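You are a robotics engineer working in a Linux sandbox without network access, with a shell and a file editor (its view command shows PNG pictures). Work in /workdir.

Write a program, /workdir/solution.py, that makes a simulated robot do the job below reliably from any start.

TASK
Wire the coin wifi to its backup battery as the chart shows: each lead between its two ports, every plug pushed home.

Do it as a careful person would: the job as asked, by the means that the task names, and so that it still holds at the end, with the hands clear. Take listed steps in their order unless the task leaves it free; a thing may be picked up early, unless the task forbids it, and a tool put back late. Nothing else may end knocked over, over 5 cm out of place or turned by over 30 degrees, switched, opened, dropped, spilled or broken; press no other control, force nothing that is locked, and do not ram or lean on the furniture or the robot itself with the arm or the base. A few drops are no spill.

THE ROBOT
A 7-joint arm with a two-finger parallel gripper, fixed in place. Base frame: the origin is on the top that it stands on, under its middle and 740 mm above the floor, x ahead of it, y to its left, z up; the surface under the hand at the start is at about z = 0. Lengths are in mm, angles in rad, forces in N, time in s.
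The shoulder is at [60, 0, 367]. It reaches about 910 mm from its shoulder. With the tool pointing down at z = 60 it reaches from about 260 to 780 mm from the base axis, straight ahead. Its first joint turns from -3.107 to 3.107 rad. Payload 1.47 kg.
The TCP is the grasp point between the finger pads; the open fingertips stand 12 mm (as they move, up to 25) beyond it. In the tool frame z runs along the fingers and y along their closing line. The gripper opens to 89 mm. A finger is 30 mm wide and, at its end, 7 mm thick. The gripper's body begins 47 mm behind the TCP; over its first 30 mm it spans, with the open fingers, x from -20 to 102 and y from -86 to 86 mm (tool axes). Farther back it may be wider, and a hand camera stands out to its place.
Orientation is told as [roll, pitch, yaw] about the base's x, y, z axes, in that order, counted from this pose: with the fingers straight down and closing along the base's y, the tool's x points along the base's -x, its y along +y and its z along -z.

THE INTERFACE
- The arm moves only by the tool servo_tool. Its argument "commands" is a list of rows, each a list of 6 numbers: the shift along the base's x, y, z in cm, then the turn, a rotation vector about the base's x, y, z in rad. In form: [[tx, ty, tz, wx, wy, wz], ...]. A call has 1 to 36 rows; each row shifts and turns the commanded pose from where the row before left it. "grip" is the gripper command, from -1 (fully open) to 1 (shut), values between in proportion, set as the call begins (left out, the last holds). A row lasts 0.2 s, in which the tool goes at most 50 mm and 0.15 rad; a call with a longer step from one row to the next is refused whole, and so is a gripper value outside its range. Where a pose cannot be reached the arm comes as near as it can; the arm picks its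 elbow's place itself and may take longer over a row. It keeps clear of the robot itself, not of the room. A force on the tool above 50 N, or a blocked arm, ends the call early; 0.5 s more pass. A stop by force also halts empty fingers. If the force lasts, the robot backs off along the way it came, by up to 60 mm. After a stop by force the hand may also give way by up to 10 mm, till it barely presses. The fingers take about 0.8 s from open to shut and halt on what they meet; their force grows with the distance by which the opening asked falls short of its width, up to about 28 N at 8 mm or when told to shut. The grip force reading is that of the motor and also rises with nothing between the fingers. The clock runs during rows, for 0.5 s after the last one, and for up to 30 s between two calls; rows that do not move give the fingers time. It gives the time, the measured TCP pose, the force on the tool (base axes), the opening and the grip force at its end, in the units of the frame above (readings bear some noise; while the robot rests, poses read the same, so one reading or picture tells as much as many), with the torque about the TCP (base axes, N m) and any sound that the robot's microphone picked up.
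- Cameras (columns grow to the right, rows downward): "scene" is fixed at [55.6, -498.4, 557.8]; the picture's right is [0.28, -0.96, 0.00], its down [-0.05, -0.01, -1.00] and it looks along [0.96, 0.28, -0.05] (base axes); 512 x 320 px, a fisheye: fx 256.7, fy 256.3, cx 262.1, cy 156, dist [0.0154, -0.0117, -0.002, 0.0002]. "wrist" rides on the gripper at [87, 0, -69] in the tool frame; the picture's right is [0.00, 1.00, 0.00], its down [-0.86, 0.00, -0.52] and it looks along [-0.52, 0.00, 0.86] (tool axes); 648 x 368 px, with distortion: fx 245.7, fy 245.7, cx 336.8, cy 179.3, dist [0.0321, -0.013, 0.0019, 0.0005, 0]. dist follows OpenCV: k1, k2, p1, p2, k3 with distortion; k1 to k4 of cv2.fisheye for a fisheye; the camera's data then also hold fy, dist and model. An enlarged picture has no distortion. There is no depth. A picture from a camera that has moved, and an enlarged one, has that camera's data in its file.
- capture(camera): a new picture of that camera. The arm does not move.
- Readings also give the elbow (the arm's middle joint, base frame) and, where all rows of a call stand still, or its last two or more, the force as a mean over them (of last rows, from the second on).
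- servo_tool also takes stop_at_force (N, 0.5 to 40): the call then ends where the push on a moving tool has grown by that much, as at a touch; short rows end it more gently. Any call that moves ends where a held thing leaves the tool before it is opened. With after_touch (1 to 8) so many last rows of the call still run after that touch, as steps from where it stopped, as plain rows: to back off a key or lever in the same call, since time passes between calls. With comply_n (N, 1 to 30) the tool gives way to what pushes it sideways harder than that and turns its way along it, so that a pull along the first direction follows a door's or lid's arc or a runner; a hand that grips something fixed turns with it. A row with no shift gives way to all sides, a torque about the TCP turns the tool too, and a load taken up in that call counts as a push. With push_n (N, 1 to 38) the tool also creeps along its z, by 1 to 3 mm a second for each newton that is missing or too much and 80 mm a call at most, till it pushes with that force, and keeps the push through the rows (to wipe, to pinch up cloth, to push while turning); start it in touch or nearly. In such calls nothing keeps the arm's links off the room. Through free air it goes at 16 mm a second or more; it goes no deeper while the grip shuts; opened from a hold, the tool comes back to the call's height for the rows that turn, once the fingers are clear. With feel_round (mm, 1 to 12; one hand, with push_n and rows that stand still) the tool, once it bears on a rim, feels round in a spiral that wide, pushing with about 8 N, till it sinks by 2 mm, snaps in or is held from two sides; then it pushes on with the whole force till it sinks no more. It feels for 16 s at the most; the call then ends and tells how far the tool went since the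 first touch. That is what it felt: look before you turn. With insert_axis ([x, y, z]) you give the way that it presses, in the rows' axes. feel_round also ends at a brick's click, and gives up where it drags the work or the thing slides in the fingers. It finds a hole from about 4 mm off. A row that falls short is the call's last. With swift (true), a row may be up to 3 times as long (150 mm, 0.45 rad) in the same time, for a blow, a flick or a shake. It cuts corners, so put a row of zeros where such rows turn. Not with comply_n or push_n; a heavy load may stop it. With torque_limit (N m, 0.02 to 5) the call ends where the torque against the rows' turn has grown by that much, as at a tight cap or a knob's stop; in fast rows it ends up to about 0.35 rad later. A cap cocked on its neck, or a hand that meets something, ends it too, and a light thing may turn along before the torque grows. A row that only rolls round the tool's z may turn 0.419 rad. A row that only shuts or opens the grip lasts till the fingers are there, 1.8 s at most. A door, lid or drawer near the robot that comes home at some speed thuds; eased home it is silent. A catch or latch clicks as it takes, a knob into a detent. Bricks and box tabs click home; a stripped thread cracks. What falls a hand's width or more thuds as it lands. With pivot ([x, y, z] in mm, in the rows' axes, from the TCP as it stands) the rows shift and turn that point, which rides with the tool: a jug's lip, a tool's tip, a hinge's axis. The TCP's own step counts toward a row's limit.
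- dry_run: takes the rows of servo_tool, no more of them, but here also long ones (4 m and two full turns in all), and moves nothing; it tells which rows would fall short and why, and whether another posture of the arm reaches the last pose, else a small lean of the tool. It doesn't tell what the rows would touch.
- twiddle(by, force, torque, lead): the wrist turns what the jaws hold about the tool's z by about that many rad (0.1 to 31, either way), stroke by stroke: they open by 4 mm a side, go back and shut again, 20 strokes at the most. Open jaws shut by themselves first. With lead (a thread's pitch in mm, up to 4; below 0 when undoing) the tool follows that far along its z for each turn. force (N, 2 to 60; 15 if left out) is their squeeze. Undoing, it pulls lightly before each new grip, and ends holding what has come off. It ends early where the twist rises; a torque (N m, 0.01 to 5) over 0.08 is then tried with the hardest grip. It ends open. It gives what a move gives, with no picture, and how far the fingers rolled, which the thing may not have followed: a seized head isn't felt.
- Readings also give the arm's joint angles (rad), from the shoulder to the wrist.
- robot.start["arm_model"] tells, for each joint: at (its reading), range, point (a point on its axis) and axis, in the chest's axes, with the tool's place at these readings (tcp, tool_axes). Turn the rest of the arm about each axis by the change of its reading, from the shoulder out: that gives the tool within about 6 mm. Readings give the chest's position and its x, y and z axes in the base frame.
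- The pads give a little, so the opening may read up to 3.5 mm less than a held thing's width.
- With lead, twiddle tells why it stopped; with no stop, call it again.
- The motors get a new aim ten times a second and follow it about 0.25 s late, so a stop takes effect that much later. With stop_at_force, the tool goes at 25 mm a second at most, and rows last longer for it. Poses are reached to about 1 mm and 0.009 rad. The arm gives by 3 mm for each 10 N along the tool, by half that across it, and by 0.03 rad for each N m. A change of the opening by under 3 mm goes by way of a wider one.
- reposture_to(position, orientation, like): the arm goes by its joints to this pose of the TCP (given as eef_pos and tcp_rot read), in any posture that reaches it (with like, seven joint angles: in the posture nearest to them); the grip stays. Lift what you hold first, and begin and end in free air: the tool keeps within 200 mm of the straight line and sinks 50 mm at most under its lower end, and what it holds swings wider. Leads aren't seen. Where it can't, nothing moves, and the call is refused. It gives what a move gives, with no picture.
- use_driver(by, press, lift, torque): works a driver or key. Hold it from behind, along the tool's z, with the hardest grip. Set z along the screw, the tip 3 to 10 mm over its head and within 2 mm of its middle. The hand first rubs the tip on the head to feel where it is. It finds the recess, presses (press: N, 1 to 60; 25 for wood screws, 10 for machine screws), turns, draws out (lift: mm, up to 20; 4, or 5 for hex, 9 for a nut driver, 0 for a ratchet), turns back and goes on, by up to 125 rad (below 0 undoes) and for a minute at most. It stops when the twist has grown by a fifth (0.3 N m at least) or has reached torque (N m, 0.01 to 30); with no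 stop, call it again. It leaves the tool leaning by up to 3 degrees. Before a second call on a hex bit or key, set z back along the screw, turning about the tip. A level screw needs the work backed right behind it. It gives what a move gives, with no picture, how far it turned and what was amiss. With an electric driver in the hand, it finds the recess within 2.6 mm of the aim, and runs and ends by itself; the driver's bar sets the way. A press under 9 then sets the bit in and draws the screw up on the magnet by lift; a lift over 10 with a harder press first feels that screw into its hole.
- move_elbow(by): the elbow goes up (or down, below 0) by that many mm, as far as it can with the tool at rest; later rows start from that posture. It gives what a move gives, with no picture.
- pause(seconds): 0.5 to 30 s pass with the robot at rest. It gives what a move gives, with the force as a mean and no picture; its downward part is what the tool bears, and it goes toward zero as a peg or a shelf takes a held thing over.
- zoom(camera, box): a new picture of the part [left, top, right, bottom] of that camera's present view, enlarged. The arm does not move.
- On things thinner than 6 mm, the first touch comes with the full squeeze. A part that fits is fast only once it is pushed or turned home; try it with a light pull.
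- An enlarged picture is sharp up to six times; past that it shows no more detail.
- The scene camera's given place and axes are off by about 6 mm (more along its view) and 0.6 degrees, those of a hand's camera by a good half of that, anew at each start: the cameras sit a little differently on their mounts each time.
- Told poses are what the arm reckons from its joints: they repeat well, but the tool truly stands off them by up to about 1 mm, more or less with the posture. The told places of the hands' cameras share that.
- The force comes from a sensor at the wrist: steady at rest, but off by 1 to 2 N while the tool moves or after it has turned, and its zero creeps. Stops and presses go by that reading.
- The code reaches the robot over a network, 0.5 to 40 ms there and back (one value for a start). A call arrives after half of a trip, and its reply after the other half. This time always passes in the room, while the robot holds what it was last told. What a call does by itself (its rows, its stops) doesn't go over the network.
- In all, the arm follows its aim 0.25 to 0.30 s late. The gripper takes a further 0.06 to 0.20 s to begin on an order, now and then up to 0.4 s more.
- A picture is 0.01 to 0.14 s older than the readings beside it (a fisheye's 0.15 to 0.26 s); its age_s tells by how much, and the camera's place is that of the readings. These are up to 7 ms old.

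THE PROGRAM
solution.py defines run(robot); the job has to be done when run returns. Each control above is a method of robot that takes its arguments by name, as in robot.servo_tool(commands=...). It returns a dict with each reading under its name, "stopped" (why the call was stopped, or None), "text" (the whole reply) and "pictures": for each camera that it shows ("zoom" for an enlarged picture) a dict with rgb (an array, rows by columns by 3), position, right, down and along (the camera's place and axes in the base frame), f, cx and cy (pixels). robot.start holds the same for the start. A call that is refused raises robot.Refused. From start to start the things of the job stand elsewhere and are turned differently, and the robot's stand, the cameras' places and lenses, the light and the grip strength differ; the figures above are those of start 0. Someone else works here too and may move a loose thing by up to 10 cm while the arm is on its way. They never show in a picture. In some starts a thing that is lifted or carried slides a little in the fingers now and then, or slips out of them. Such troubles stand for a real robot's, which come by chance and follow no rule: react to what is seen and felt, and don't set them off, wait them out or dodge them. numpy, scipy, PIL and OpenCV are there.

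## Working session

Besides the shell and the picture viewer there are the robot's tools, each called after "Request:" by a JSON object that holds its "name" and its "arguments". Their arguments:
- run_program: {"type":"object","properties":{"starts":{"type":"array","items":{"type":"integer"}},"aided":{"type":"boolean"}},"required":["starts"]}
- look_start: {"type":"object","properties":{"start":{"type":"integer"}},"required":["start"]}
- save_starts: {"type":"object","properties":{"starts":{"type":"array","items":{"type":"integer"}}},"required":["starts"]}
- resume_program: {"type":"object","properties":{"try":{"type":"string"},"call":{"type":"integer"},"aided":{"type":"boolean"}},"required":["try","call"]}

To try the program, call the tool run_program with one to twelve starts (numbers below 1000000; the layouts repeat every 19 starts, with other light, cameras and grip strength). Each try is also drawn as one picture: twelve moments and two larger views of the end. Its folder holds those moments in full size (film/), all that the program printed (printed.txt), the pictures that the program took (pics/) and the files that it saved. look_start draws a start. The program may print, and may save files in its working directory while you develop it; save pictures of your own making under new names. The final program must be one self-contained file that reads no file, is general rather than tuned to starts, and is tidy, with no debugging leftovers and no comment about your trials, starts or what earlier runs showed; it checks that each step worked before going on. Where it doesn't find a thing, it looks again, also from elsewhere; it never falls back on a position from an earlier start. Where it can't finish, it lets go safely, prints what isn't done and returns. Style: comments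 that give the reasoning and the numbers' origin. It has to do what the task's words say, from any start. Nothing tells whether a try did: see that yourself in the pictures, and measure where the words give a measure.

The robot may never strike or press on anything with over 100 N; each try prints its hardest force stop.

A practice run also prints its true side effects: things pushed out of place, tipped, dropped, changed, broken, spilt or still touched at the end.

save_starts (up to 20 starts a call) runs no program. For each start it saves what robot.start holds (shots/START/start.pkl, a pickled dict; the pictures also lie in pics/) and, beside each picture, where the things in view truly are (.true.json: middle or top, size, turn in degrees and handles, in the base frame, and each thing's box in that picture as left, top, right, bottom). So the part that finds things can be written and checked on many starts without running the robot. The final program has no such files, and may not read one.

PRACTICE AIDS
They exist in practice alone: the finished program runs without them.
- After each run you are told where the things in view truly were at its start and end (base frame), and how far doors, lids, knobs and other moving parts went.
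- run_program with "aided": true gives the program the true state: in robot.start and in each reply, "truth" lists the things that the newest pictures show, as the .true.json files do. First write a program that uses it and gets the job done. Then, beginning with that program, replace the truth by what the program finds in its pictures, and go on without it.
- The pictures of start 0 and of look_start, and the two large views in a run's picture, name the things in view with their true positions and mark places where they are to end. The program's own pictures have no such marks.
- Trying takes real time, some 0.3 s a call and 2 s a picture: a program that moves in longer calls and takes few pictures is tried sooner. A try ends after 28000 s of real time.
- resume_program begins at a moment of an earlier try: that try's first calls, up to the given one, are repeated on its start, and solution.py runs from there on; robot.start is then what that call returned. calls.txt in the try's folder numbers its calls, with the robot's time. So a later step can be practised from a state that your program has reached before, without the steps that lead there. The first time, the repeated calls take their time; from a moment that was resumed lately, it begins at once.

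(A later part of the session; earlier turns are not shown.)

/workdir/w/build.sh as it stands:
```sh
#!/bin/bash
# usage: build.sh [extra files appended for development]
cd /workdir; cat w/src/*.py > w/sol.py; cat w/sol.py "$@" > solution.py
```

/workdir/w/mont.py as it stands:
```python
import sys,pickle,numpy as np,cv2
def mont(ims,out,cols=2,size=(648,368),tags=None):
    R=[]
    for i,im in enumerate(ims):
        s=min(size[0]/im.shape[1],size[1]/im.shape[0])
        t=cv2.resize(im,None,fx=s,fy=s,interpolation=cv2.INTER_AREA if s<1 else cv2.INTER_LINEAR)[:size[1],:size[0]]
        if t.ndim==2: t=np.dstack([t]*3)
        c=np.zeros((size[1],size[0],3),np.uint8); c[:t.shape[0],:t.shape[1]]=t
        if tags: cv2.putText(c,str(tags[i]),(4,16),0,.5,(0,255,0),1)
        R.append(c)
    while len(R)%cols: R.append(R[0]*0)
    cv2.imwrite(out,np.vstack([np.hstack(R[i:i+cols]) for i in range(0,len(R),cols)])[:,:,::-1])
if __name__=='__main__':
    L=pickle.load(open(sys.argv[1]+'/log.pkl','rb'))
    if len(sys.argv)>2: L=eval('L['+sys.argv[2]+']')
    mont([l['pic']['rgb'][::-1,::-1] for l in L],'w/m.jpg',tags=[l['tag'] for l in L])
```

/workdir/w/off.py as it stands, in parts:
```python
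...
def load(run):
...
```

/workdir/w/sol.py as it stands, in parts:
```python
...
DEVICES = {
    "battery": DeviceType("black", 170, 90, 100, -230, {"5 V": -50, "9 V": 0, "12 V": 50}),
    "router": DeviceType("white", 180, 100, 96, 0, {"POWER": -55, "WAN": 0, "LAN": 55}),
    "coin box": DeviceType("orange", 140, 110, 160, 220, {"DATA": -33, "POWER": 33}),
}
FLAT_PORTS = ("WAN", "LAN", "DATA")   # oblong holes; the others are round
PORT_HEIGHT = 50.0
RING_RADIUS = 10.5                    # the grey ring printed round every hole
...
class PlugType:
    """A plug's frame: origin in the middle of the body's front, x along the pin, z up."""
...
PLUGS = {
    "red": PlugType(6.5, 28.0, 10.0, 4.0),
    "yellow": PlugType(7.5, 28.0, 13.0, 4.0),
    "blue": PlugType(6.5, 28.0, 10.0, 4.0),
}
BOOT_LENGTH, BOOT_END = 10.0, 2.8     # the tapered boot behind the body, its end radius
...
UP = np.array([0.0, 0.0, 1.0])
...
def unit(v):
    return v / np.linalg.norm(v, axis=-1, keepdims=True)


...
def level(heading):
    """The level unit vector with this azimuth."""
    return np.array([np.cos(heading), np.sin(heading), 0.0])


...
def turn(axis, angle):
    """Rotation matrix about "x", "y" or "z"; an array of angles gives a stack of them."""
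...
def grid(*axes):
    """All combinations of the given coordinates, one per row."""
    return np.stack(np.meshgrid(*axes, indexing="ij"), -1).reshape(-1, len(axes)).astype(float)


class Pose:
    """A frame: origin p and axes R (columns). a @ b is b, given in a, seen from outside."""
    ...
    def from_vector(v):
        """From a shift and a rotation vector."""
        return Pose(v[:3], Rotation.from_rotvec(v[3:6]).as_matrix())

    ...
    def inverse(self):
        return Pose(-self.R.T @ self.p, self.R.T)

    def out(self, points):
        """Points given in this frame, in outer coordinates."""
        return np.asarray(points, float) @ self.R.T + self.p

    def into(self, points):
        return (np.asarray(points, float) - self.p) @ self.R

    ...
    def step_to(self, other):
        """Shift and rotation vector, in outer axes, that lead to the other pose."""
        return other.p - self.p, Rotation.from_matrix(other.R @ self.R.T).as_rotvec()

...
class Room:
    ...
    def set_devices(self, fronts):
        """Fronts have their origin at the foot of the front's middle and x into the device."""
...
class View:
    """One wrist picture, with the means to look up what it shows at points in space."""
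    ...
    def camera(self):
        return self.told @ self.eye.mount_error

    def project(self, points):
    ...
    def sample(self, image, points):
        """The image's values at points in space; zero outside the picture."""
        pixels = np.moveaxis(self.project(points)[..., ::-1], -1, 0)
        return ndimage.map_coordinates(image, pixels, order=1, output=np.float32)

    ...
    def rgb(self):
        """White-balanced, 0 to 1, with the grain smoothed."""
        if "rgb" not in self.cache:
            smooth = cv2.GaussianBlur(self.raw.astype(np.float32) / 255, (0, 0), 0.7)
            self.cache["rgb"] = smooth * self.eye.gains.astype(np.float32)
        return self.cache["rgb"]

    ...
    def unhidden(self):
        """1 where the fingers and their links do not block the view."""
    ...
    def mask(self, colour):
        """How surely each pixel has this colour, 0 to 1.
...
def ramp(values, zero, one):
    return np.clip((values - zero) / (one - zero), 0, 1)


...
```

Request:
{"name": "run_program", "arguments": {"starts": [0,1,7,9,10,13,14,15], "aided": true}}

```text
start 0: the program ran to its end; ended at 26 s after 19 calls; force stops 0; side effects: none; picture: runs/007_start0/film.png
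truly, at the start (base frame, mm): red lead middle [374.0, 11.0, 5.0]; red plug middle [228.0, 143.0, 7.0], turned 40.0 degrees; red plug middle [498.0, -135.0, 7.0], turned 25.0 degrees; yellow lead middle [547.0, -99.0, 3.0]; yellow plug middle [396.0, 23.0, 8.0], turned 51.0 degrees; yellow plug middle [697.0, -221.0, 8.0], turned 51.0 degrees; blue lead middle [477.0, -118.0, 2.0]; blue plug middle [229.0, 85.0, 7.0], turned 49.0 degrees; blue plug middle [726.0, -323.0, 7.0], turned 51.0 degrees
truly, at the end (base frame, mm): red lead middle [374.0, 11.0, 5.0]; red plug middle [228.0, 143.0, 7.0], turned 40.0 degrees; red plug middle [498.0, -135.0, 7.0], turned 25.0 degrees; yellow lead middle [547.0, -99.0, 3.0]; yellow plug middle [396.0, 23.0, 8.0], turned 51.0 degrees; yellow plug middle [697.0, -221.0, 8.0], turned 51.0 degrees; blue lead middle [477.0, -118.0, 2.0]; blue plug middle [229.0, 85.0, 7.0], turned 49.0 degrees; blue plug middle [726.0, -323.0, 7.0], turned 51.0 degrees
[480.  50.   0.] 0.7853981633974483 9.234499216079712
router True [ 1.03  0.36 -1.57  2.34 -2.36 -0.91 -1.85] 14.8 12.22765302658081
battery True [ 2.71  0.36 -1.93  2.78 -2.39 -0.18 -0.16] 17.6 15.336405038833618
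router True [ 2.04 -0.48 -2.41  2.37 -2.54 -0.28 -1.81] 20.5 18.21860408782959
coin box True [ 2.14 -0.81 -2.43  1.7  -0.11  0.85  1.46] 25.8 22.803503036499023
coin box False [ 2.14 -0.81 -2.43  1.7  -0.11  0.85  1.46] 25.8 24.785614252090454

start 1: the program ran to its end; ended at 15 s after 17 calls; force stops 0; side effects: none; picture: runs/007_start1/film.png
truly, at the start (base frame, mm): red lead middle [626.0, 308.0, 4.0]; red plug middle [825.0, 277.0, 7.0], turned -95.0 degrees; red plug middle [436.0, 369.0, 11.0], turned -115.0 degrees; yellow lead middle [392.0, 285.0, 3.0]; yellow plug middle [575.0, 349.0, 8.0], turned -68.0 degrees; yellow plug middle [205.0, 234.0, 8.0], turned -76.0 degrees; blue lead middle [417.0, 356.0, 2.0]; blue plug middle [736.0, 392.0, 7.0], turned -84.0 degrees; blue plug middle [97.0, 321.0, 7.0], turned -84.0 degrees; wiring chart middle [562.0, -78.0, 175.0], turned -180.0 degrees
truly, at the end (base frame, mm): red lead middle [626.0, 308.0, 4.0]; red plug middle [825.0, 277.0, 7.0], turned -95.0 degrees; red plug middle [436.0, 369.0, 11.0], turned -115.0 degrees; yellow lead middle [392.0, 285.0, 3.0]; yellow plug middle [575.0, 349.0, 8.0], turned -68.0 degrees; yellow plug middle [205.0, 234.0, 8.0], turned -76.0 degrees; blue lead middle [417.0, 356.0, 2.0]; blue plug middle [736.0, 392.0, 7.0], turned -84.0 degrees; blue plug middle [97.0, 321.0, 7.0], turned -84.0 degrees; wiring chart middle [562.0, -78.0, 175.0], turned -180.0 degrees
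[560. 160.   0.] -1.5707963267948968 8.096374988555908
router True [ 0.89  0.59 -0.37  1.53 -0.    1.19 -1.01] 9.4 10.037007808685303
battery True [ 0.54  1.22 -0.3   0.76 -0.14  1.15 -1.6 ] 11.2 12.864470958709717
router True [ 0.79  0.74 -0.27  1.61 -0.27  1.11 -0.85] 13.0 16.79255223274231
coin box True [ 0.95  0.04 -0.05  2.61 -0.58  0.74 -0.7 ] 15.0 19.05112886428833
coin box False [ 0.95  0.04 -0.05  2.61 -0.58  0.74 -0.7 ] 15.0 20.700912714004517

start 7: the program ran to its end; ended at 24 s after 18 calls; force stops 0; side effects: none; picture: runs/007_start7/film.png
truly, at the start (base frame, mm): red lead middle [154.0, -451.0, 4.0]; red plug middle [167.0, -249.0, 7.0], turned -2.0 degrees; red plug middle [142.0, -652.0, 7.0], turned -2.0 degrees; yellow lead middle [155.0, -577.0, 4.0]; yellow plug middle [194.0, -399.0, 8.0], turned -28.0 degrees; yellow plug middle [145.0, -764.0, 8.0], turned -11.0 degrees; blue lead middle [205.0, -370.0, 2.0]; blue plug middle [166.0, -51.0, 7.0], turned 7.0 degrees; blue plug middle [245.0, -690.0, 7.0], turned 7.0 degrees
truly, at the end (base frame, mm): red lead middle [154.0, -451.0, 4.0]; red plug middle [167.0, -249.0, 7.0], turned -2.0 degrees; yellow lead middle [155.0, -577.0, 4.0]; yellow plug middle [194.0, -399.0, 8.0], turned -28.0 degrees; blue lead middle [205.0, -370.0, 2.0]; blue plug middle [166.0, -51.0, 7.0], turned 7.0 degrees; blue plug middle [245.0, -690.0, 7.0], turned 7.0 degrees; wiring chart middle [557.0, -384.0, 175.0], turned -81.0 degrees
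[ 290. -460.    0.] 0.0 9.152680158615112
router True [-1.52  0.1   0.07  2.21  0.32  0.83  1.47] 15.3 12.182801008224487
battery True [-0.05 -0.25 -0.74  2.85  2.56 -0.1   0.27] 18.8 15.98560118675232
router True [-0.79  0.47 -0.62  2.18  1.16  0.85  0.87] 21.2 19.11781144142151
coin box True [-1.32  1.02 -0.23  1.09  0.69  1.09  1.36] 23.9 22.342719078063965
coin box False [-1.32  1.02 -0.23  1.09  0.69  1.09  1.36] 23.9 23.687716960906982

start 9: the program crashed; ended at 19 s after 12 calls; force stops 0; side effects: none; picture: runs/007_start9/film.png
truly, at the start (base frame, mm): red lead middle [352.0, -21.0, 3.0]; red plug middle [199.0, 111.0, 7.0], turned 49.0 degrees; red plug middle [504.0, -153.0, 7.0], turned 49.0 degrees; yellow lead middle [498.0, -111.0, 3.0]; yellow plug middle [376.0, 39.0, 8.0], turned 39.0 degrees; yellow plug middle [621.0, -260.0, 8.0], turned 39.0 degrees; blue lead middle [528.0, -62.0, 2.0]; blue plug middle [325.0, 187.0, 7.0], turned 39.0 degrees; blue plug middle [730.0, -312.0, 7.0], turned 39.0 degrees
truly, at the end (base frame, mm): red lead middle [352.0, -21.0, 3.0]; red plug middle [199.0, 111.0, 7.0], turned 49.0 degrees; red plug middle [504.0, -153.0, 7.0], turned 49.0 degrees; yellow lead middle [498.0, -111.0, 3.0]; yellow plug middle [376.0, 39.0, 8.0], turned 39.0 degrees; yellow plug middle [621.0, -260.0, 8.0], turned 39.0 degrees; blue lead middle [528.0, -62.0, 2.0]; blue plug middle [325.0, 187.0, 7.0], turned 39.0 degrees; blue plug middle [730.0, -312.0, 7.0], turned 39.0 degrees; wiring chart middle [551.0, 289.0, 175.0], turned -41.0 degrees
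[480.  40.   0.] 0.8377580409572782 18.109424829483032
router True [ 0.17 -0.43 -0.47  2.75  0.04  0.67  2.  ] 18.7 20.322330951690674
Traceback (most recent call last):
  File "solution.py", line 687, in run
    ok=arm.go([eye.pose_to_see(tg,f.heading+np.radians(aside*k),np.radians(dip),dist) for k in (1,.5,0,-.5,-1)])
  File "solution.py", line 454, in go
    self.travel(chain[0])
    ~~~~~~~~~~~^^^^^^^^^^
  File "solution.py", line 437, in travel
    self.swing(self.joints, end)
    ~~~~~~~~~~^^^^^^^^^^^^^^^^^^
  File "solution.py", line 447, in swing
    self.take_posture(end)
    ~~~~~~~~~~~~~~~~~^^^^^
  File "solution.py", line 674, in g
    try: return f(s,*a,**k)
                ~^^^^^^^^^^
  File "solution.py", line 404, in take_posture
    raise Trouble(f"a move was refused: {refusal}") from None
<run_path>.Trouble: a move was refused: it found no way there; nothing moved

start 10: the program ran to its end; ended at 30 s after 20 calls; force stops 0; side effects: none; picture: runs/007_start10/film.png
truly, at the start (base frame, mm): red lead middle [397.0, -57.0, 3.0]; red plug middle [253.0, 84.0, 7.0], turned 46.0 degrees; red plug middle [527.0, -209.0, 7.0], turned 34.0 degrees; yellow lead middle [510.0, -159.0, 3.0]; yellow plug middle [354.0, -54.0, 8.0], turned 46.0 degrees; yellow plug middle [679.0, -248.0, 8.0], turned 59.0 degrees; blue lead middle [337.0, -70.0, 2.0]; blue plug middle [570.0, -293.0, 7.0], turned 41.0 degrees; wiring chart middle [692.0, 84.0, 175.0], turned -46.0 degrees
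truly, at the end (base frame, mm): red lead middle [397.0, -57.0, 3.0]; red plug middle [253.0, 84.0, 7.0], turned 46.0 degrees; red plug middle [527.0, -209.0, 7.0], turned 34.0 degrees; yellow lead middle [510.0, -159.0, 3.0]; yellow plug middle [354.0, -54.0, 8.0], turned 46.0 degrees; yellow plug middle [679.0, -248.0, 8.0], turned 59.0 degrees; blue lead middle [337.0, -70.0, 2.0]; blue plug middle [570.0, -293.0, 7.0], turned 41.0 degrees; wiring chart middle [692.0, 84.0, 175.0], turned -46.0 degrees
[530. -50.   0.] 0.7853981633974483 11.739860534667969
router True [ 0.18  0.44 -0.92  1.98 -2.42 -0.99 -1.91] 19.5 15.107399940490723
battery True [ 0.21 -0.19 -0.03  2.88 -2.55 -0.05 -0.66] 21.7 18.25706148147583
router True [-0.6   0.57 -0.01  2.07 -2.21 -0.64 -2.2 ] 25.0 21.719065189361572
coin box True [-0.61  1.    0.12  1.08  0.33  1.19  1.15] 30.3 25.97056293487549
coin box False [-0.61  1.    0.12  1.08  0.33  1.19  1.15] 30.3 27.76119112968445

start 13: the program ran to its end; ended at 24 s after 18 calls; force stops 0; side effects: none; picture: runs/007_start13/film.png
truly, at the start (base frame, mm): red lead middle [388.0, -76.0, 3.0]; red plug middle [261.0, 81.0, 7.0], turned 39.0 degrees; red plug middle [516.0, -232.0, 7.0], turned 39.0 degrees; yellow lead middle [485.0, -262.0, 3.0]; yellow plug middle [336.0, -138.0, 8.0], turned 50.0 degrees; yellow plug middle [634.0, -386.0, 8.0], turned 50.0 degrees; blue lead middle [440.0, -255.0, 4.0]; blue plug middle [201.0, -11.0, 7.0], turned 54.0 degrees; blue plug middle [719.0, -394.0, 7.0], turned 54.0 degrees
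truly, at the end (base frame, mm): red lead middle [388.0, -76.0, 3.0]; red plug middle [261.0, 81.0, 7.0], turned 39.0 degrees; red plug middle [516.0, -232.0, 7.0], turned 39.0 degrees; yellow lead middle [485.0, -262.0, 3.0]; yellow plug middle [336.0, -138.0, 8.0], turned 50.0 degrees; yellow plug middle [634.0, -386.0, 8.0], turned 50.0 degrees; blue lead middle [440.0, -255.0, 4.0]; blue plug middle [201.0, -11.0, 7.0], turned 54.0 degrees; blue plug middle [719.0, -394.0, 7.0], turned 54.0 degrees; wiring chart middle [661.0, 97.0, 175.0], turned -50.0 degrees
[ 520. -120.    0.] 0.7853981633974483 9.635792255401611
router True [ 0.06 -0.05 -0.68  2.39  0.29  0.77  1.52] 14.6 12.871155023574829
battery True [ 0.4  -0.28 -0.21  2.93  2.77 -0.08  0.29] 18.1 17.104774236679077
router True [ 0.02  0.34 -0.55  2.35  1.16  0.73  0.87] 20.7 20.298834562301636
coin box True [-0.52  0.99 -0.22  1.12  0.65  1.19  1.16] 23.6 24.68247890472412
coin box False [-0.52  0.99 -0.22  1.12  0.65  1.19  1.16] 23.6 26.30191659927368

start 14: the program ran to its end; ended at 29 s after 23 calls; force stops 0; side effects: none; picture: runs/007_start14/film.png
truly, at the start (base frame, mm): red lead middle [430.0, -50.0, 3.0]; red plug middle [320.0, 120.0, 7.0], turned 35.0 degrees; red plug middle [541.0, -219.0, 8.0], turned 37.0 degrees; yellow lead middle [563.0, -211.0, 3.0]; yellow plug middle [405.0, -100.0, 8.0], turned 55.0 degrees; yellow plug middle [722.0, -322.0, 8.0], turned 55.0 degrees; blue lead middle [463.0, -239.0, 2.0]; blue plug middle [297.0, 37.0, 7.0], turned 33.0 degrees; blue plug middle [648.0, -502.0, 7.0], turned 33.0 degrees
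truly, at the end (base frame, mm): red lead middle [430.0, -50.0, 3.0]; red plug middle [320.0, 120.0, 7.0], turned 35.0 degrees; red plug middle [541.0, -219.0, 8.0], turned 37.0 degrees; yellow lead middle [563.0, -211.0, 3.0]; yellow plug middle [405.0, -100.0, 8.0], turned 55.0 degrees; yellow plug middle [722.0, -322.0, 8.0], turned 55.0 degrees; blue lead middle [463.0, -239.0, 2.0]; blue plug middle [297.0, 37.0, 7.0], turned 33.0 degrees; wiring chart middle [845.0, -32.0, 175.0], turned -58.0 degrees
[ 590. -120.    0.] 0.7853981633974483 17.357452154159546
router True [-1.15  0.16  0.63  2.19  0.2   0.78  1.69] 18.6 19.11885404586792
battery True [-0.2  -0.12  0.55  2.85  2.03  0.03  1.21] 21.5 23.792094945907593
router True [-0.4   0.42 -0.04  2.17  0.97  0.61  1.08] 26.1 28.255815744400024
coin box True [-0.53  1.04 -0.09  1.04  0.57  1.04  1.5 ] 29.1 31.546875715255737
coin box False [-0.53  1.04 -0.09  1.04  0.57  1.04  1.5 ] 29.1 33.26526880264282

start 15: the program ran to its end; ended at 24 s after 20 calls; force stops 0; side effects: none; picture: runs/007_start15/film.png
truly, at the start (base frame, mm): red lead middle [394.0, 27.0, 3.0]; red plug middle [271.0, 187.0, 7.0], turned 37.0 degrees; red plug middle [522.0, -129.0, 7.0], turned 48.0 degrees; yellow lead middle [568.0, -205.0, 3.0]; yellow plug middle [451.0, -51.0, 12.0], turned 44.0 degrees; yellow plug middle [680.0, -363.0, 8.0], turned 35.0 degrees; blue lead middle [526.0, -189.0, 3.0]; blue plug middle [390.0, 110.0, 7.0], turned 34.0 degrees; blue plug middle [749.0, -424.0, 7.0], turned 34.0 degrees
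truly, at the end (base frame, mm): red lead middle [394.0, 27.0, 3.0]; red plug middle [271.0, 187.0, 7.0], turned 37.0 degrees; red plug middle [522.0, -129.0, 7.0], turned 48.0 degrees; yellow lead middle [568.0, -205.0, 3.0]; yellow plug middle [451.0, -51.0, 12.0], turned 44.0 degrees; yellow plug middle [680.0, -363.0, 8.0], turned 35.0 degrees; blue lead middle [526.0, -189.0, 3.0]; blue plug middle [390.0, 110.0, 7.0], turned 34.0 degrees; wiring chart middle [788.0, 126.0, 175.0], turned -52.0 degrees
[560. -10.   0.] 0.7853981633974483 8.00165319442749
router True [ 0.29  0.47 -0.91  1.93 -2.4  -0.99 -1.79] 13.4 10.46492886543274
battery True [ 0.51 -0.11 -0.28  2.83 -2.04  0.02 -1.15] 15.3 14.352599382400513
router True [-0.39  0.58 -0.11  2.04 -2.1  -0.64 -2.15] 18.2 17.277967929840088
coin box True [-0.53  1.05  0.12  1.    0.33  1.2   1.23] 23.6 23.533243656158447
coin box False [-0.53  1.05  0.12  1.    0.33  1.2   1.23] 23.6 25.071229696273804
```

```bash
cd /workdir; cat > w/show.py <<'E'
from off import *
run=sys.argv[1]; arm,eye,V,fronts=load('/workdir/runs/'+run)
if len(sys.argv)>2: V=eval('V['+sys.argv[2]+']') if ':' in sys.argv[2] else [V[int(i)] for i in sys.argv[2].split(',')]
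cols=int(sys.argv[3]) if len(sys.argv)>3 else 3
w=min(648,1400//cols)
mont([v.raw[::-1,::-1] for v in V],'/workdir/w/m.jpg',cols,(w,w*368//648),[v.tag for v in V])
E
python3 w/show.py 007_start15 1:
```

```text
(no output)
```

View /workdir/w/m.jpg

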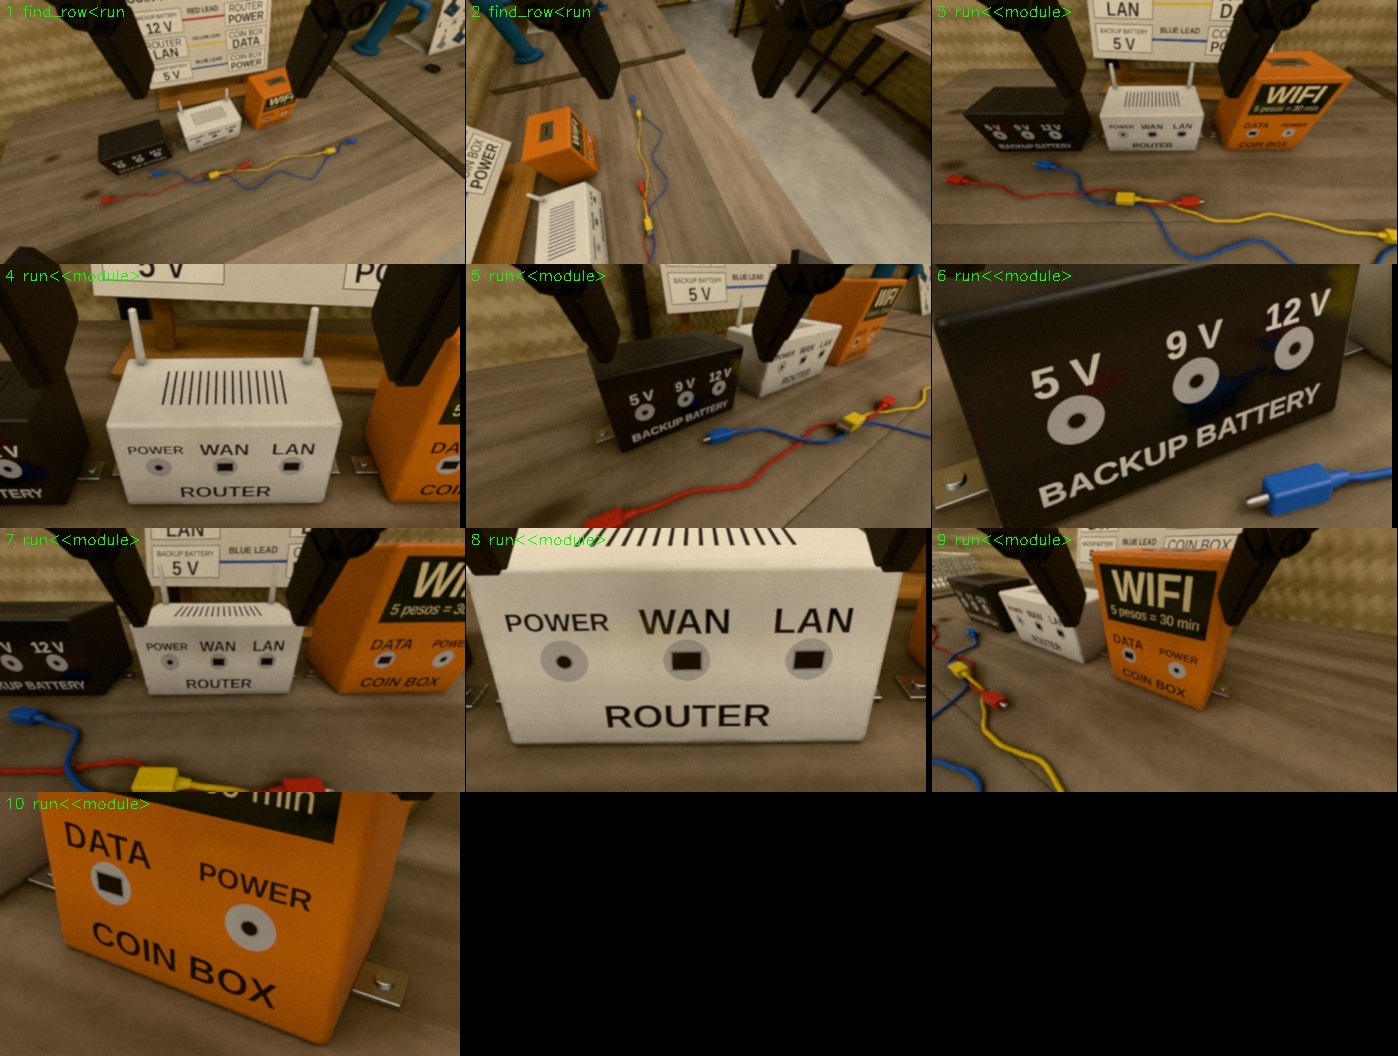

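```bash
cd /workdir; cat > w/src/f_port.py <<'E'
# ------------------------------------------------- ports, camera calibration

FACE_CELL = 0.4   # mm a pixel in straightened pictures of a device's front


def port_pose(fronts, device, label):
    """The frame that a plug has when it is home in this port."""
    return fronts[device] @ Pose((0, -DEVICES[device].ports[label], PORT_HEIGHT))


def face_points(half_width, half_height):
    """A raster on a port frame's y-z plane."""
    ys, zs = (np.arange(-round(half / FACE_CELL), round(half / FACE_CELL) + 1) * FACE_CELL
              for half in (half_width, half_height))
    return grid([0], ys, zs).reshape(len(ys), len(zs), 3)


def port_likeness(view, port, device, label, search, size=RING_RADIUS + 2):
    """Correlation with a drawn port, for shifts of up to `search` along the front.

    It uses the blue channel, in which the ring stands out from black and orange alike.
    """
    _, y, z = np.moveaxis(face_points(size, size), -1, 0)
    radius = np.hypot(y, z)
    rim = np.maximum(np.abs(y) - 6.4, np.abs(z) - 4.6) if label in FLAT_PORTS else radius - 3.1
    casing = 1.5 if DEVICES[device].colour == "white" else 0.0
    drawn = (ramp(rim, -0.5, 0.5) + (casing - 1) * ramp(radius - RING_RADIUS, -0.5, 0.5)).astype(np.float32)
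    margin = round(search / FACE_CELL) * FACE_CELL + round(size / FACE_CELL) * FACE_CELL
    face = view.sample(view.rgb[..., 2], port.out(face_points(margin, margin)))
    return cv2.matchTemplate(face, drawn, cv2.TM_CCOEFF_NORMED)


def peak(likeness):
    """The best correlation and its shift in the port's frame, to a fraction of a cell."""
    inner = likeness[1:-1, 1:-1]
    i, j = np.array(np.unravel_index(inner.argmax(), inner.shape)) + 1
    fine = [np.clip((a - c) / min(2 * (a - 2 * b + c), -1e-9), -1, 1)
            for a, b, c in (likeness[i - 1:i + 2, j], likeness[i, j - 1:j + 2])]
    cells = np.array([i, j]) + fine - (np.array(likeness.shape) - 1) / 2
    return likeness[i, j], np.r_[0, cells * FACE_CELL]


def sight_ports(view, fronts, device, search):
    """Sightings (view, device, label, pixel) of a device's ports; all of them or none."""
    ports = {label: port_pose(fronts, device, label) for label in DEVICES[device].ports}
    if unit(fronts[device].p - view.camera.p) @ fronts[device].ahead < 0.45:
        return []   # too grazing
    # The ports are sought together, so that neither a letter nor a neighbour passes for one.
    together = sum(ndimage.maximum_filter(port_likeness(view, port, device, label, search), round(8 / FACE_CELL))
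                   for label, port in ports.items())
    common = Pose(peak(together)[1])
    sightings = []
    for label, port in ports.items():
        score, shift = peak(port_likeness(view, port @ common, device, label, 9))
        place = (port @ common).out([shift])
        if score < 0.7 or view.sample(view.unhidden, place)[0] < 1:
            return []
        sightings.append((view, device, label, view.project(place)[0]))
    return sightings


def adjust(eye, fronts, sightings):
    """Fit the fronts and the camera's mount to the sightings; returns the misses in mm."""
    rough = dict(fronts)

    def misses(x):
        eye.mount_error = Pose.from_vector(x)
        for name, (dx, dy, spin) in zip(DEVICES, x[6:].reshape(-1, 3)):
            fronts[name] = rough[name] @ Pose((dx, dy, 0), turn("z", spin))
        rows = []
        for view, device, label, pixel in sightings:
            place = port_pose(fronts, device, label).p
            rows.append((view.project(place) - pixel) / view.focal * view.camera.into(place)[2])
        return np.array(rows)

    # The mount is told to about 3 mm and 0.35 degrees; the arm's own errors blur each
    # sighting by about half a millimetre. A front that was not sighted stays where it is.
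    spread = np.r_[[3.0] * 3, [0.006] * 3, [40, 40, 0.1] * len(DEVICES)]
    fit = least_squares(lambda x: np.r_[misses(x).ravel() / 0.5, x / spread], np.zeros(len(spread)),
                        x_scale=spread, loss="soft_l1", f_scale=2.0)
    return np.linalg.norm(misses(fit.x), axis=1)


E
w/build.sh; cat > w/t6.py <<'E'
from off import *
import sol
for s in (0,1,7,10,13,14,15):
    arm,eye,V,fronts=load(f'/workdir/runs/007_start{s}'); V=[v for v in V if 'run<<' in v.tag]; t=time.time()
    for search in (40,8):
        S=[x for v in V for d in DEVICES for x in sight_ports(v,fronts,d,search)]
        m=adjust(eye,fronts,S); print(len(S),end=' ')
    r=fronts['router']
    print(s,'miss %.2f %.2f'%(m.mean(),m.max()),eye.mount_error.p,np.degrees(Pose().step_to(eye.mount_error)[1]),r.p[:2],np.degrees([f.heading for f in fronts.values()]),r.into(fronts['battery'].p)[:2],r.into(fronts['coin box'].p)[:2],round(time.time()-t,1))
    # free ports + focal
    keys=sorted({(d,l) for _,d,l,_ in S}); P0={k:port_pose(fronts,*k) for k in keys}
    def res(x):
        eye.mount_error=Pose.from_vector(x); o=[]
        for v,d,l,px in S:
            i=keys.index((d,l)); P=P0[d,l].out(x[7+3*i:10+3*i]); o.append(((v.project(P)-v.centre)*(1+x[6])+v.centre-px)/v.focal*v.camera.into(P)[2])
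        return np.r_[np.ravel(o)/.5,x[:3]/3,x[3:6]/.006]
    f=least_squares(res,np.zeros(7+3*len(keys)),x_scale='jac'); print('    free',f.x[:3],'f%%%.2f'%(f.x[6]*100),'rms %.2f'%(f.fun[:-6].std()*.5),'y',f.x[8::3],'z',f.x[9::3].mean().round(2))
E
python3 w/t6.py
```

```text
32 34 0 miss 0.25 0.47 [ 0.55 -0.88 -2.63] [-0.53  0.36 -0.24] [487.14  62.21] [45.01 44.94 45.05] [ -0.04 229.7 ] [   0.29 -220.17] 1.5
    free [-0.02  1.3  -3.83] f%-0.06 rms 0.15 y [-0.36 -0.21 -0.33 -0.36 -0.31 -0.38 -0.32 -0.32] z 2.14
29 29 1 miss 0.19 0.34 [-0.69 -1.84 -1.24] [-0.32  0.06 -0.14] [551.56 160.64] [-90.02 -89.94 -89.82] [  0.   229.69] [  -0.02 -219.89] 1.4
    free [-0.53  1.08 -0.89] f%-0.36 rms 0.14 y [1.2  2.41 1.69 0.57 0.66 0.31 0.12 0.2 ] z 1.96
32 32 7 miss 0.23 0.53 [-5.5  -2.3   0.38] [-0.12  0.08 -0.21] [ 289.44 -451.19] [ 0.05 -0.03  0.16] [ -0.12 230.05] [  -0.08 -219.91] 1.5
    free [-3.71  0.43  1.18] f%-0.27 rms 0.16 y [1.45 1.   1.26 1.91 1.79 2.05 1.86 1.93] z 2.64
29 29 10 miss 0.16 0.32 [ 1.16 -2.01 -1.31] [-0.06  0.21  0.09] [523.24 -43.49] [45.07 44.98 44.99] [ -0.09 229.64] [  -0.05 -219.99] 1.0
    free [-0.04  0.23 -0.48] f%-0.08 rms 0.12 y [-2.02 -2.21 -2.17 -1.09 -0.73 -1.28 -1.67 -1.48] z 1.67
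32 32 13 miss 0.24 0.37 [ 1.18  2.57 -5.88] [-0.1   0.21  0.21] [ 524.08 -114.57] [44.96 45.   45.1 ] [ -0.26 229.73] [  -0.   -219.89] 1.2
    free [ 2.56  1.   -5.27] f%0.28 rms 0.15 y [1.61 1.57 1.58 1.76 1.77 1.77 1.59 1.66] z -1.34
34 34 14 miss 0.19 0.48 [ 0.55 -0.41  0.08] [-0.09 -0.12 -0.02] [ 593.85 -113.82] [44.93 44.89 44.98] [ -0.19 229.81] [  -0.02 -220.07] 1.2
    free [ 0.48  0.   -0.27] f%0.11 rms 0.11 y [ 0.05 -0.05  0.01  0.11  0.05  0.29 -0.14  0.11] z 0.67
32 32 15 miss 0.22 0.33 [-1.07 -2.14 -1.51] [-0.15 -0.06  0.52] [557.08  -7.99] [45.   44.96 44.99] [  0.32 230.1 ] [  -0.03 -220.23] 1.2
    free [-1.33  0.12 -1.35] f%-0.36 rms 0.14 y [-0.18 -0.2  -0.1   0.14  0.15  0.02  0.04 -0.03] z 2.05
```

```bash
cd /workdir; cat >> w/off.py <<'E'
def cal(s):
    arm,eye,V,fronts=load(f'/workdir/runs/007_start{s}'); V=[v for v in V if 'run<<' in v.tag]
    for search in (40,8):
        S=[x for v in V for d in DEVICES for x in sight_ports(v,fronts,d,search)]; m=adjust(eye,fronts,S)
    arm.room.set_devices(fronts)
    return arm,eye,V,fronts
def rect(v,P): return np.dstack([v.sample(v.raw[...,c].astype(np.float32),P) for c in range(3)]).astype(np.uint8)
E
cat > w/t7.py <<'E'
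from off import *
rows=[]
for s in (0,1,7,10,13,14,15):
    arm,eye,V,fronts=cal(s); v=V[1]; r=[]
    for side in (1,-1):
        ys=side*48+np.arange(-10,10,.1); zs=np.arange(2,22,.1)
        im=rect(v,v.tool.out(grid([15],ys,zs).reshape(200,200,3).transpose(1,0,2))); im=(255*(im/255)**.5).astype(np.uint8)
        im[100,::3]=(0,255,0); im[::3,100]=(0,255,0); r.append(im)
    rows.append(np.vstack(r))
A=np.hstack(rows)
arm,eye,V,fronts=cal(14)
ys=np.arange(350,-350,-.5); zs=np.arange(180,-10,-.5)
im=rect(V[0],fronts['router'].out(grid([0],ys,zs).reshape(len(ys),len(zs),3).transpose(1,0,2)))
for z in (0,50,90,150): im[(180-z)*2,::4]=(0,255,0)
cv2.imwrite('w/m.jpg',np.vstack([A,im])[:,:,::-1])
E
python3 w/t7.py
```

```text
(no output)
```

View /workdir/w/m.jpg

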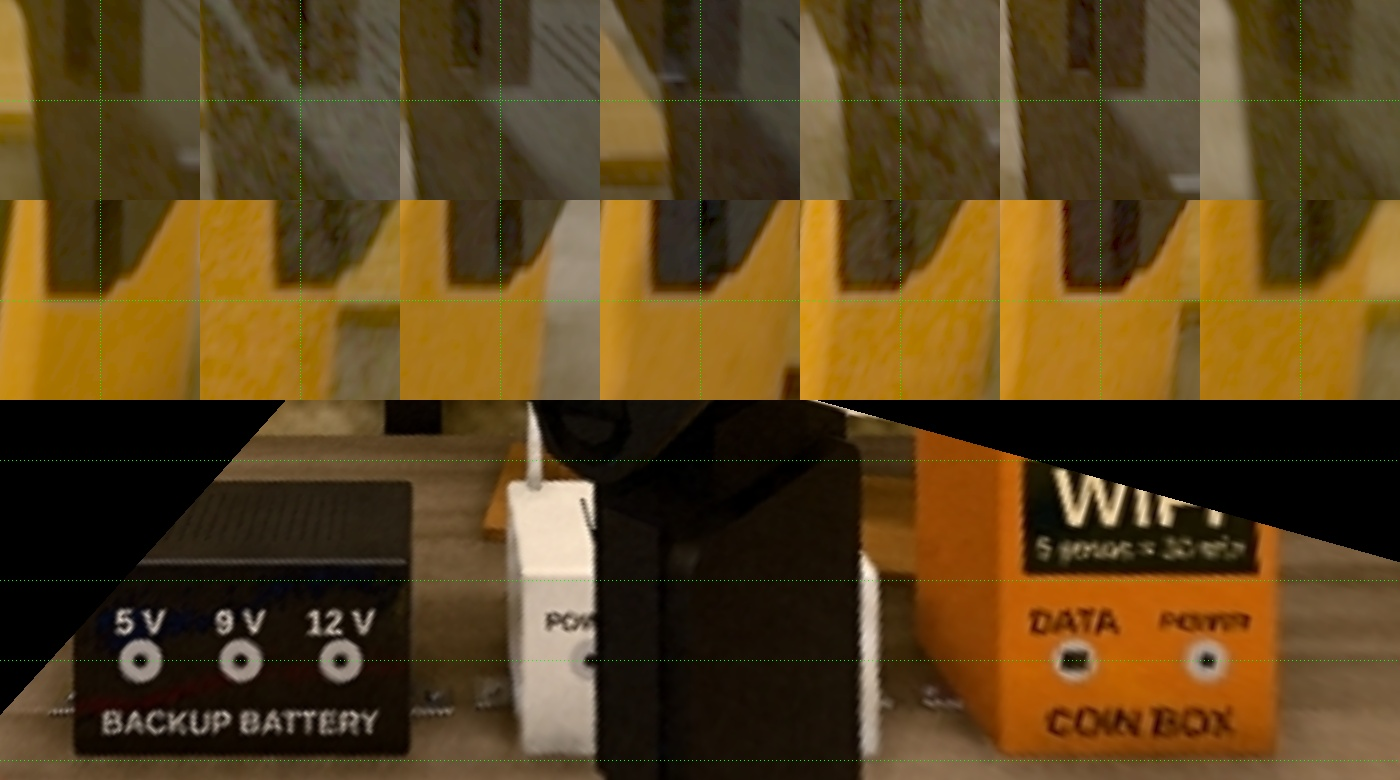

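```bash
cd /workdir; cat > w/src/g_plug.py <<'E'
# ------------------------------------------------------------ measuring plugs

EDGE_RADIUS = 1.3   # of the plug's body


def plug_solids(kind):
    """Corner points of the body (less its rounded edges) and of the boot."""
    core = kind.half - EDGE_RADIUS
    body = grid([EDGE_RADIUS - kind.length, -EDGE_RADIUS], [-core, core], [-core, core])
    ring = turn("x", np.linspace(0, 2 * np.pi, 12, endpoint=False)) @ UP
    boot = np.vstack([ring * kind.boot - [kind.length, 0, 0],
                      ring * BOOT_END - [kind.length + BOOT_LENGTH, 0, 0]])
    return body, boot


def hull_distance(pixels, corners):
    """Distance of pixels from the convex hull of the corners, below zero inside it."""
    corners = corners[cv2.convexHull(corners.astype(np.float32), returnPoints=False)[:, 0]]
    ex, ey = (np.roll(corners, -1, 0) - corners).T
    dx, dy = pixels[:, :1] - corners[:, 0], pixels[:, 1:] - corners[:, 1]
    part = np.clip((dx * ex + dy * ey) / (ex * ex + ey * ey + 1e-9), 0, 1)
    distance = np.sqrt(((dx - part * ex) ** 2 + (dy - part * ey) ** 2).min(1))
    return np.where((ex * dy - ey * dx >= 0).all(1), -distance, distance)


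class Patch:
    """The pixels of a view round the place where a plug is expected."""

    def __init__(self, view, colour, pose, margin, held):
        self.view, self.solids = view, plug_solids(PLUGS[colour])
        corners = pose.out(np.vstack(self.solids))
        self.mm = max(view.camera.into(corners)[:, 2].mean(), 30) / view.focal[0]
        outline = view.project(corners)
        stride = max(1, int(max(0.3, margin / 12) / self.mm))
        low = np.maximum(outline.min(0) - margin / self.mm, 0).astype(int)
        high = np.minimum(outline.max(0) + margin / self.mm, view.raw.shape[1::-1]).astype(int)
        self.pixels = grid(np.arange(low[0], high[0], stride), np.arange(low[1], high[1], stride))
        index = tuple(self.pixels.T[::-1].astype(int))
        self.own = view.mask(colour)[index]
        others = np.max([view.mask(c) for c in PLUGS if c != colour], axis=0)
        self.foreign = cv2.dilate(others, np.ones((5, 5)))[index] > 0.5
        # A held plug shows in full between the pads, inside the margin of the fingers' mask.
        self.usable = ~self.foreign & (held | (view.unhidden[index] > 0))

    def distance(self, pose):
        """Each pixel's distance in mm from the outline that the plug has in this pose."""
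        body, boot = (hull_distance(self.pixels, self.view.project(pose.out(solid))) * self.mm
                      for solid in self.solids)
        return np.minimum(body - EDGE_RADIUS, boot)

    def misfit(self, pose, blur):
        drawn = 0.5 - 0.5 * np.tanh(self.distance(pose) / max(blur, self.mm))
        return (drawn - self.own) * self.usable * np.sqrt(2000 / max(len(self.pixels), 1))

    def agreement(self, pose):
        """1 if the plug's colour fills its outline and ends there, less otherwise."""
        distance, slack = self.distance(pose), 0.6 + self.mm
        inside = (distance < -slack) & self.usable
        halo = (distance > slack) & (distance < slack + 2) & self.usable
        if inside.sum() < 8 or halo.sum() < 8:
            return 0.0
        return self.own[inside].mean() - max(self.own[halo].mean() - 0.08, 0)   # 0.08 is the wire


def fit_plug(views, colour, guess, spread, blurs, held=False):
    """Move the plug's model till its outline matches the colour in all views.

    spread tells how far the guess may be off along and about the plug's axes; the fit
    runs once for each of the blurs (mm). Returns the pose and the worst agreement.
    """
    spread, x = np.array(spread, float), np.zeros(6)
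    for blur in blurs:
        patches = [Patch(view, colour, guess @ Pose.from_vector(x * spread), 2.5 + 3 * blur, held)
                   for view in views]

        def misfit(x):
            pose = guess @ Pose.from_vector(x * spread)
            return np.concatenate([patch.misfit(pose, blur) for patch in patches] + [x * (0.5 + blur)])

        x = least_squares(misfit, x, max_nfev=15, ftol=1e-4).x
    pose = guess @ Pose.from_vector(x * spread)
    return pose, min(patch.agreement(pose) for patch in patches)


E
w/build.sh; cat >> w/off.py <<'E'
def draw_plug(v,colour,pose,im=None,col=(0,255,0)):
    im=v.raw.copy() if im is None else im
    k=PLUGS[colour]; body,boot=plug_solids(k); body=np.vstack([body+EDGE_RADIUS*unit(d) for d in grid([-1,0,1],[-1,0,1],[-1,0,1]) if d.any()])
    for s in (body,boot):
        cv2.polylines(im,[cv2.convexHull((v.project(pose.out(s))*16).astype(np.int32))],True,col,1,cv2.LINE_AA,4)
    return im
E
cat > w/t8.py <<'E'
from off import *
import sol
arm,eye,V,fronts=cal(0)
def old(r): return [View(eye,l['pic'],Pose(*l['pose']),l['gap']) for l in pickle.load(open(f'runs/{r}_start0/log.pkl','rb'))]
A,B,C=old('003'),old('005'),old('006')
def G(c,h,z): h=np.radians(h); return Pose(np.r_[c,z]+14*level(h),turn('z',h))
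cases=[('red',[C[0],C[1],A[4]],G((228,143),130,6.5)),('yellow',[A[7],A[1]],G((396,23),141,7.5)),('red',[A[9],A[0],A[2]],G((498,-135),-65,6.5)),('yellow',[B[8],A[2]],G((697,-221),-39,7.5))]
ims=[]
for col,vs,g in cases:
    t=time.time(); p,a=fit_plug(vs,col,g@Pose([4,-3,0],turn('z',.2)),[8,8,2,.15,.1,.3],(3,1,.3)); print(col,a,g.into(p.p),np.degrees(Pose().step_to(g.inverse()@p)[1]),time.time()-t)
    ims+=[draw_plug(vs[0],col,p)]
    k0=PLUGS[col]
    P=[Patch(v,col,p,4,False) for v in vs]
    def res(x):
        sol.EDGE_RADIUS,sol.BOOT_LENGTH,sol.BOOT_END=x[9:12]; s=plug_solids(PlugType(x[6],x[7],0,x[8]))
        for q in P: q.solids=s
        return np.concatenate([q.misfit(p@Pose.from_vector(x),.25) for q in P]+[(x-x0)*[.1,.1,.1,30,30,1,.1,.1,.1,1,1,1]])
    x0=np.r_[np.zeros(6),k0.half,k0.length,k0.boot,1.3,10,2.8]; f=least_squares(res,x0,x_scale='jac',max_nfev=30); print('   ',f.x); res(x0)
ims+=[(np.dstack([v.mask(c) for c in ('red','yellow','blue')])*255).astype(np.uint8) for v in (C[1],C[2],C[3],B[8],B[11])]
mont([i[::-1,::-1] for i in ims],'w/m.jpg',3,(466,264))
E
python3 w/t8.py
```

```text
red 0.98616946 [-0.17  0.97 -0.53] [-0.67 -0.9   0.25] 2.6156909465789795
    [-0.14  0.02  0.51  0.02 -0.02 -0.    6.24 27.38  3.93  1.44 15.78  2.08]
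yellow 0.85289633 [-1.85  0.41 -0.14] [6.21 0.38 1.48] 2.348665475845337
    [ 0.5  -0.31 -0.68 -0.03 -0.01 -0.    7.93 29.18  5.1   1.57 12.1   3.18]
red 0.9690376 [ 0.46 -1.04  0.36] [7.77 0.65 0.53] 2.564061403274536
    [ 0.1  -0.05  0.06 -0.05  0.   -0.    6.36 27.86  4.25  1.37 14.08  1.91]
yellow 0.897093 [-2.95 -1.84  1.28] [-1.59 -3.99 -0.91] 1.8087713718414307
    [ 0.74  0.49 -0.94  0.01  0.05  0.02  7.49 28.46  5.03 -0.26 14.22  3.38]
```

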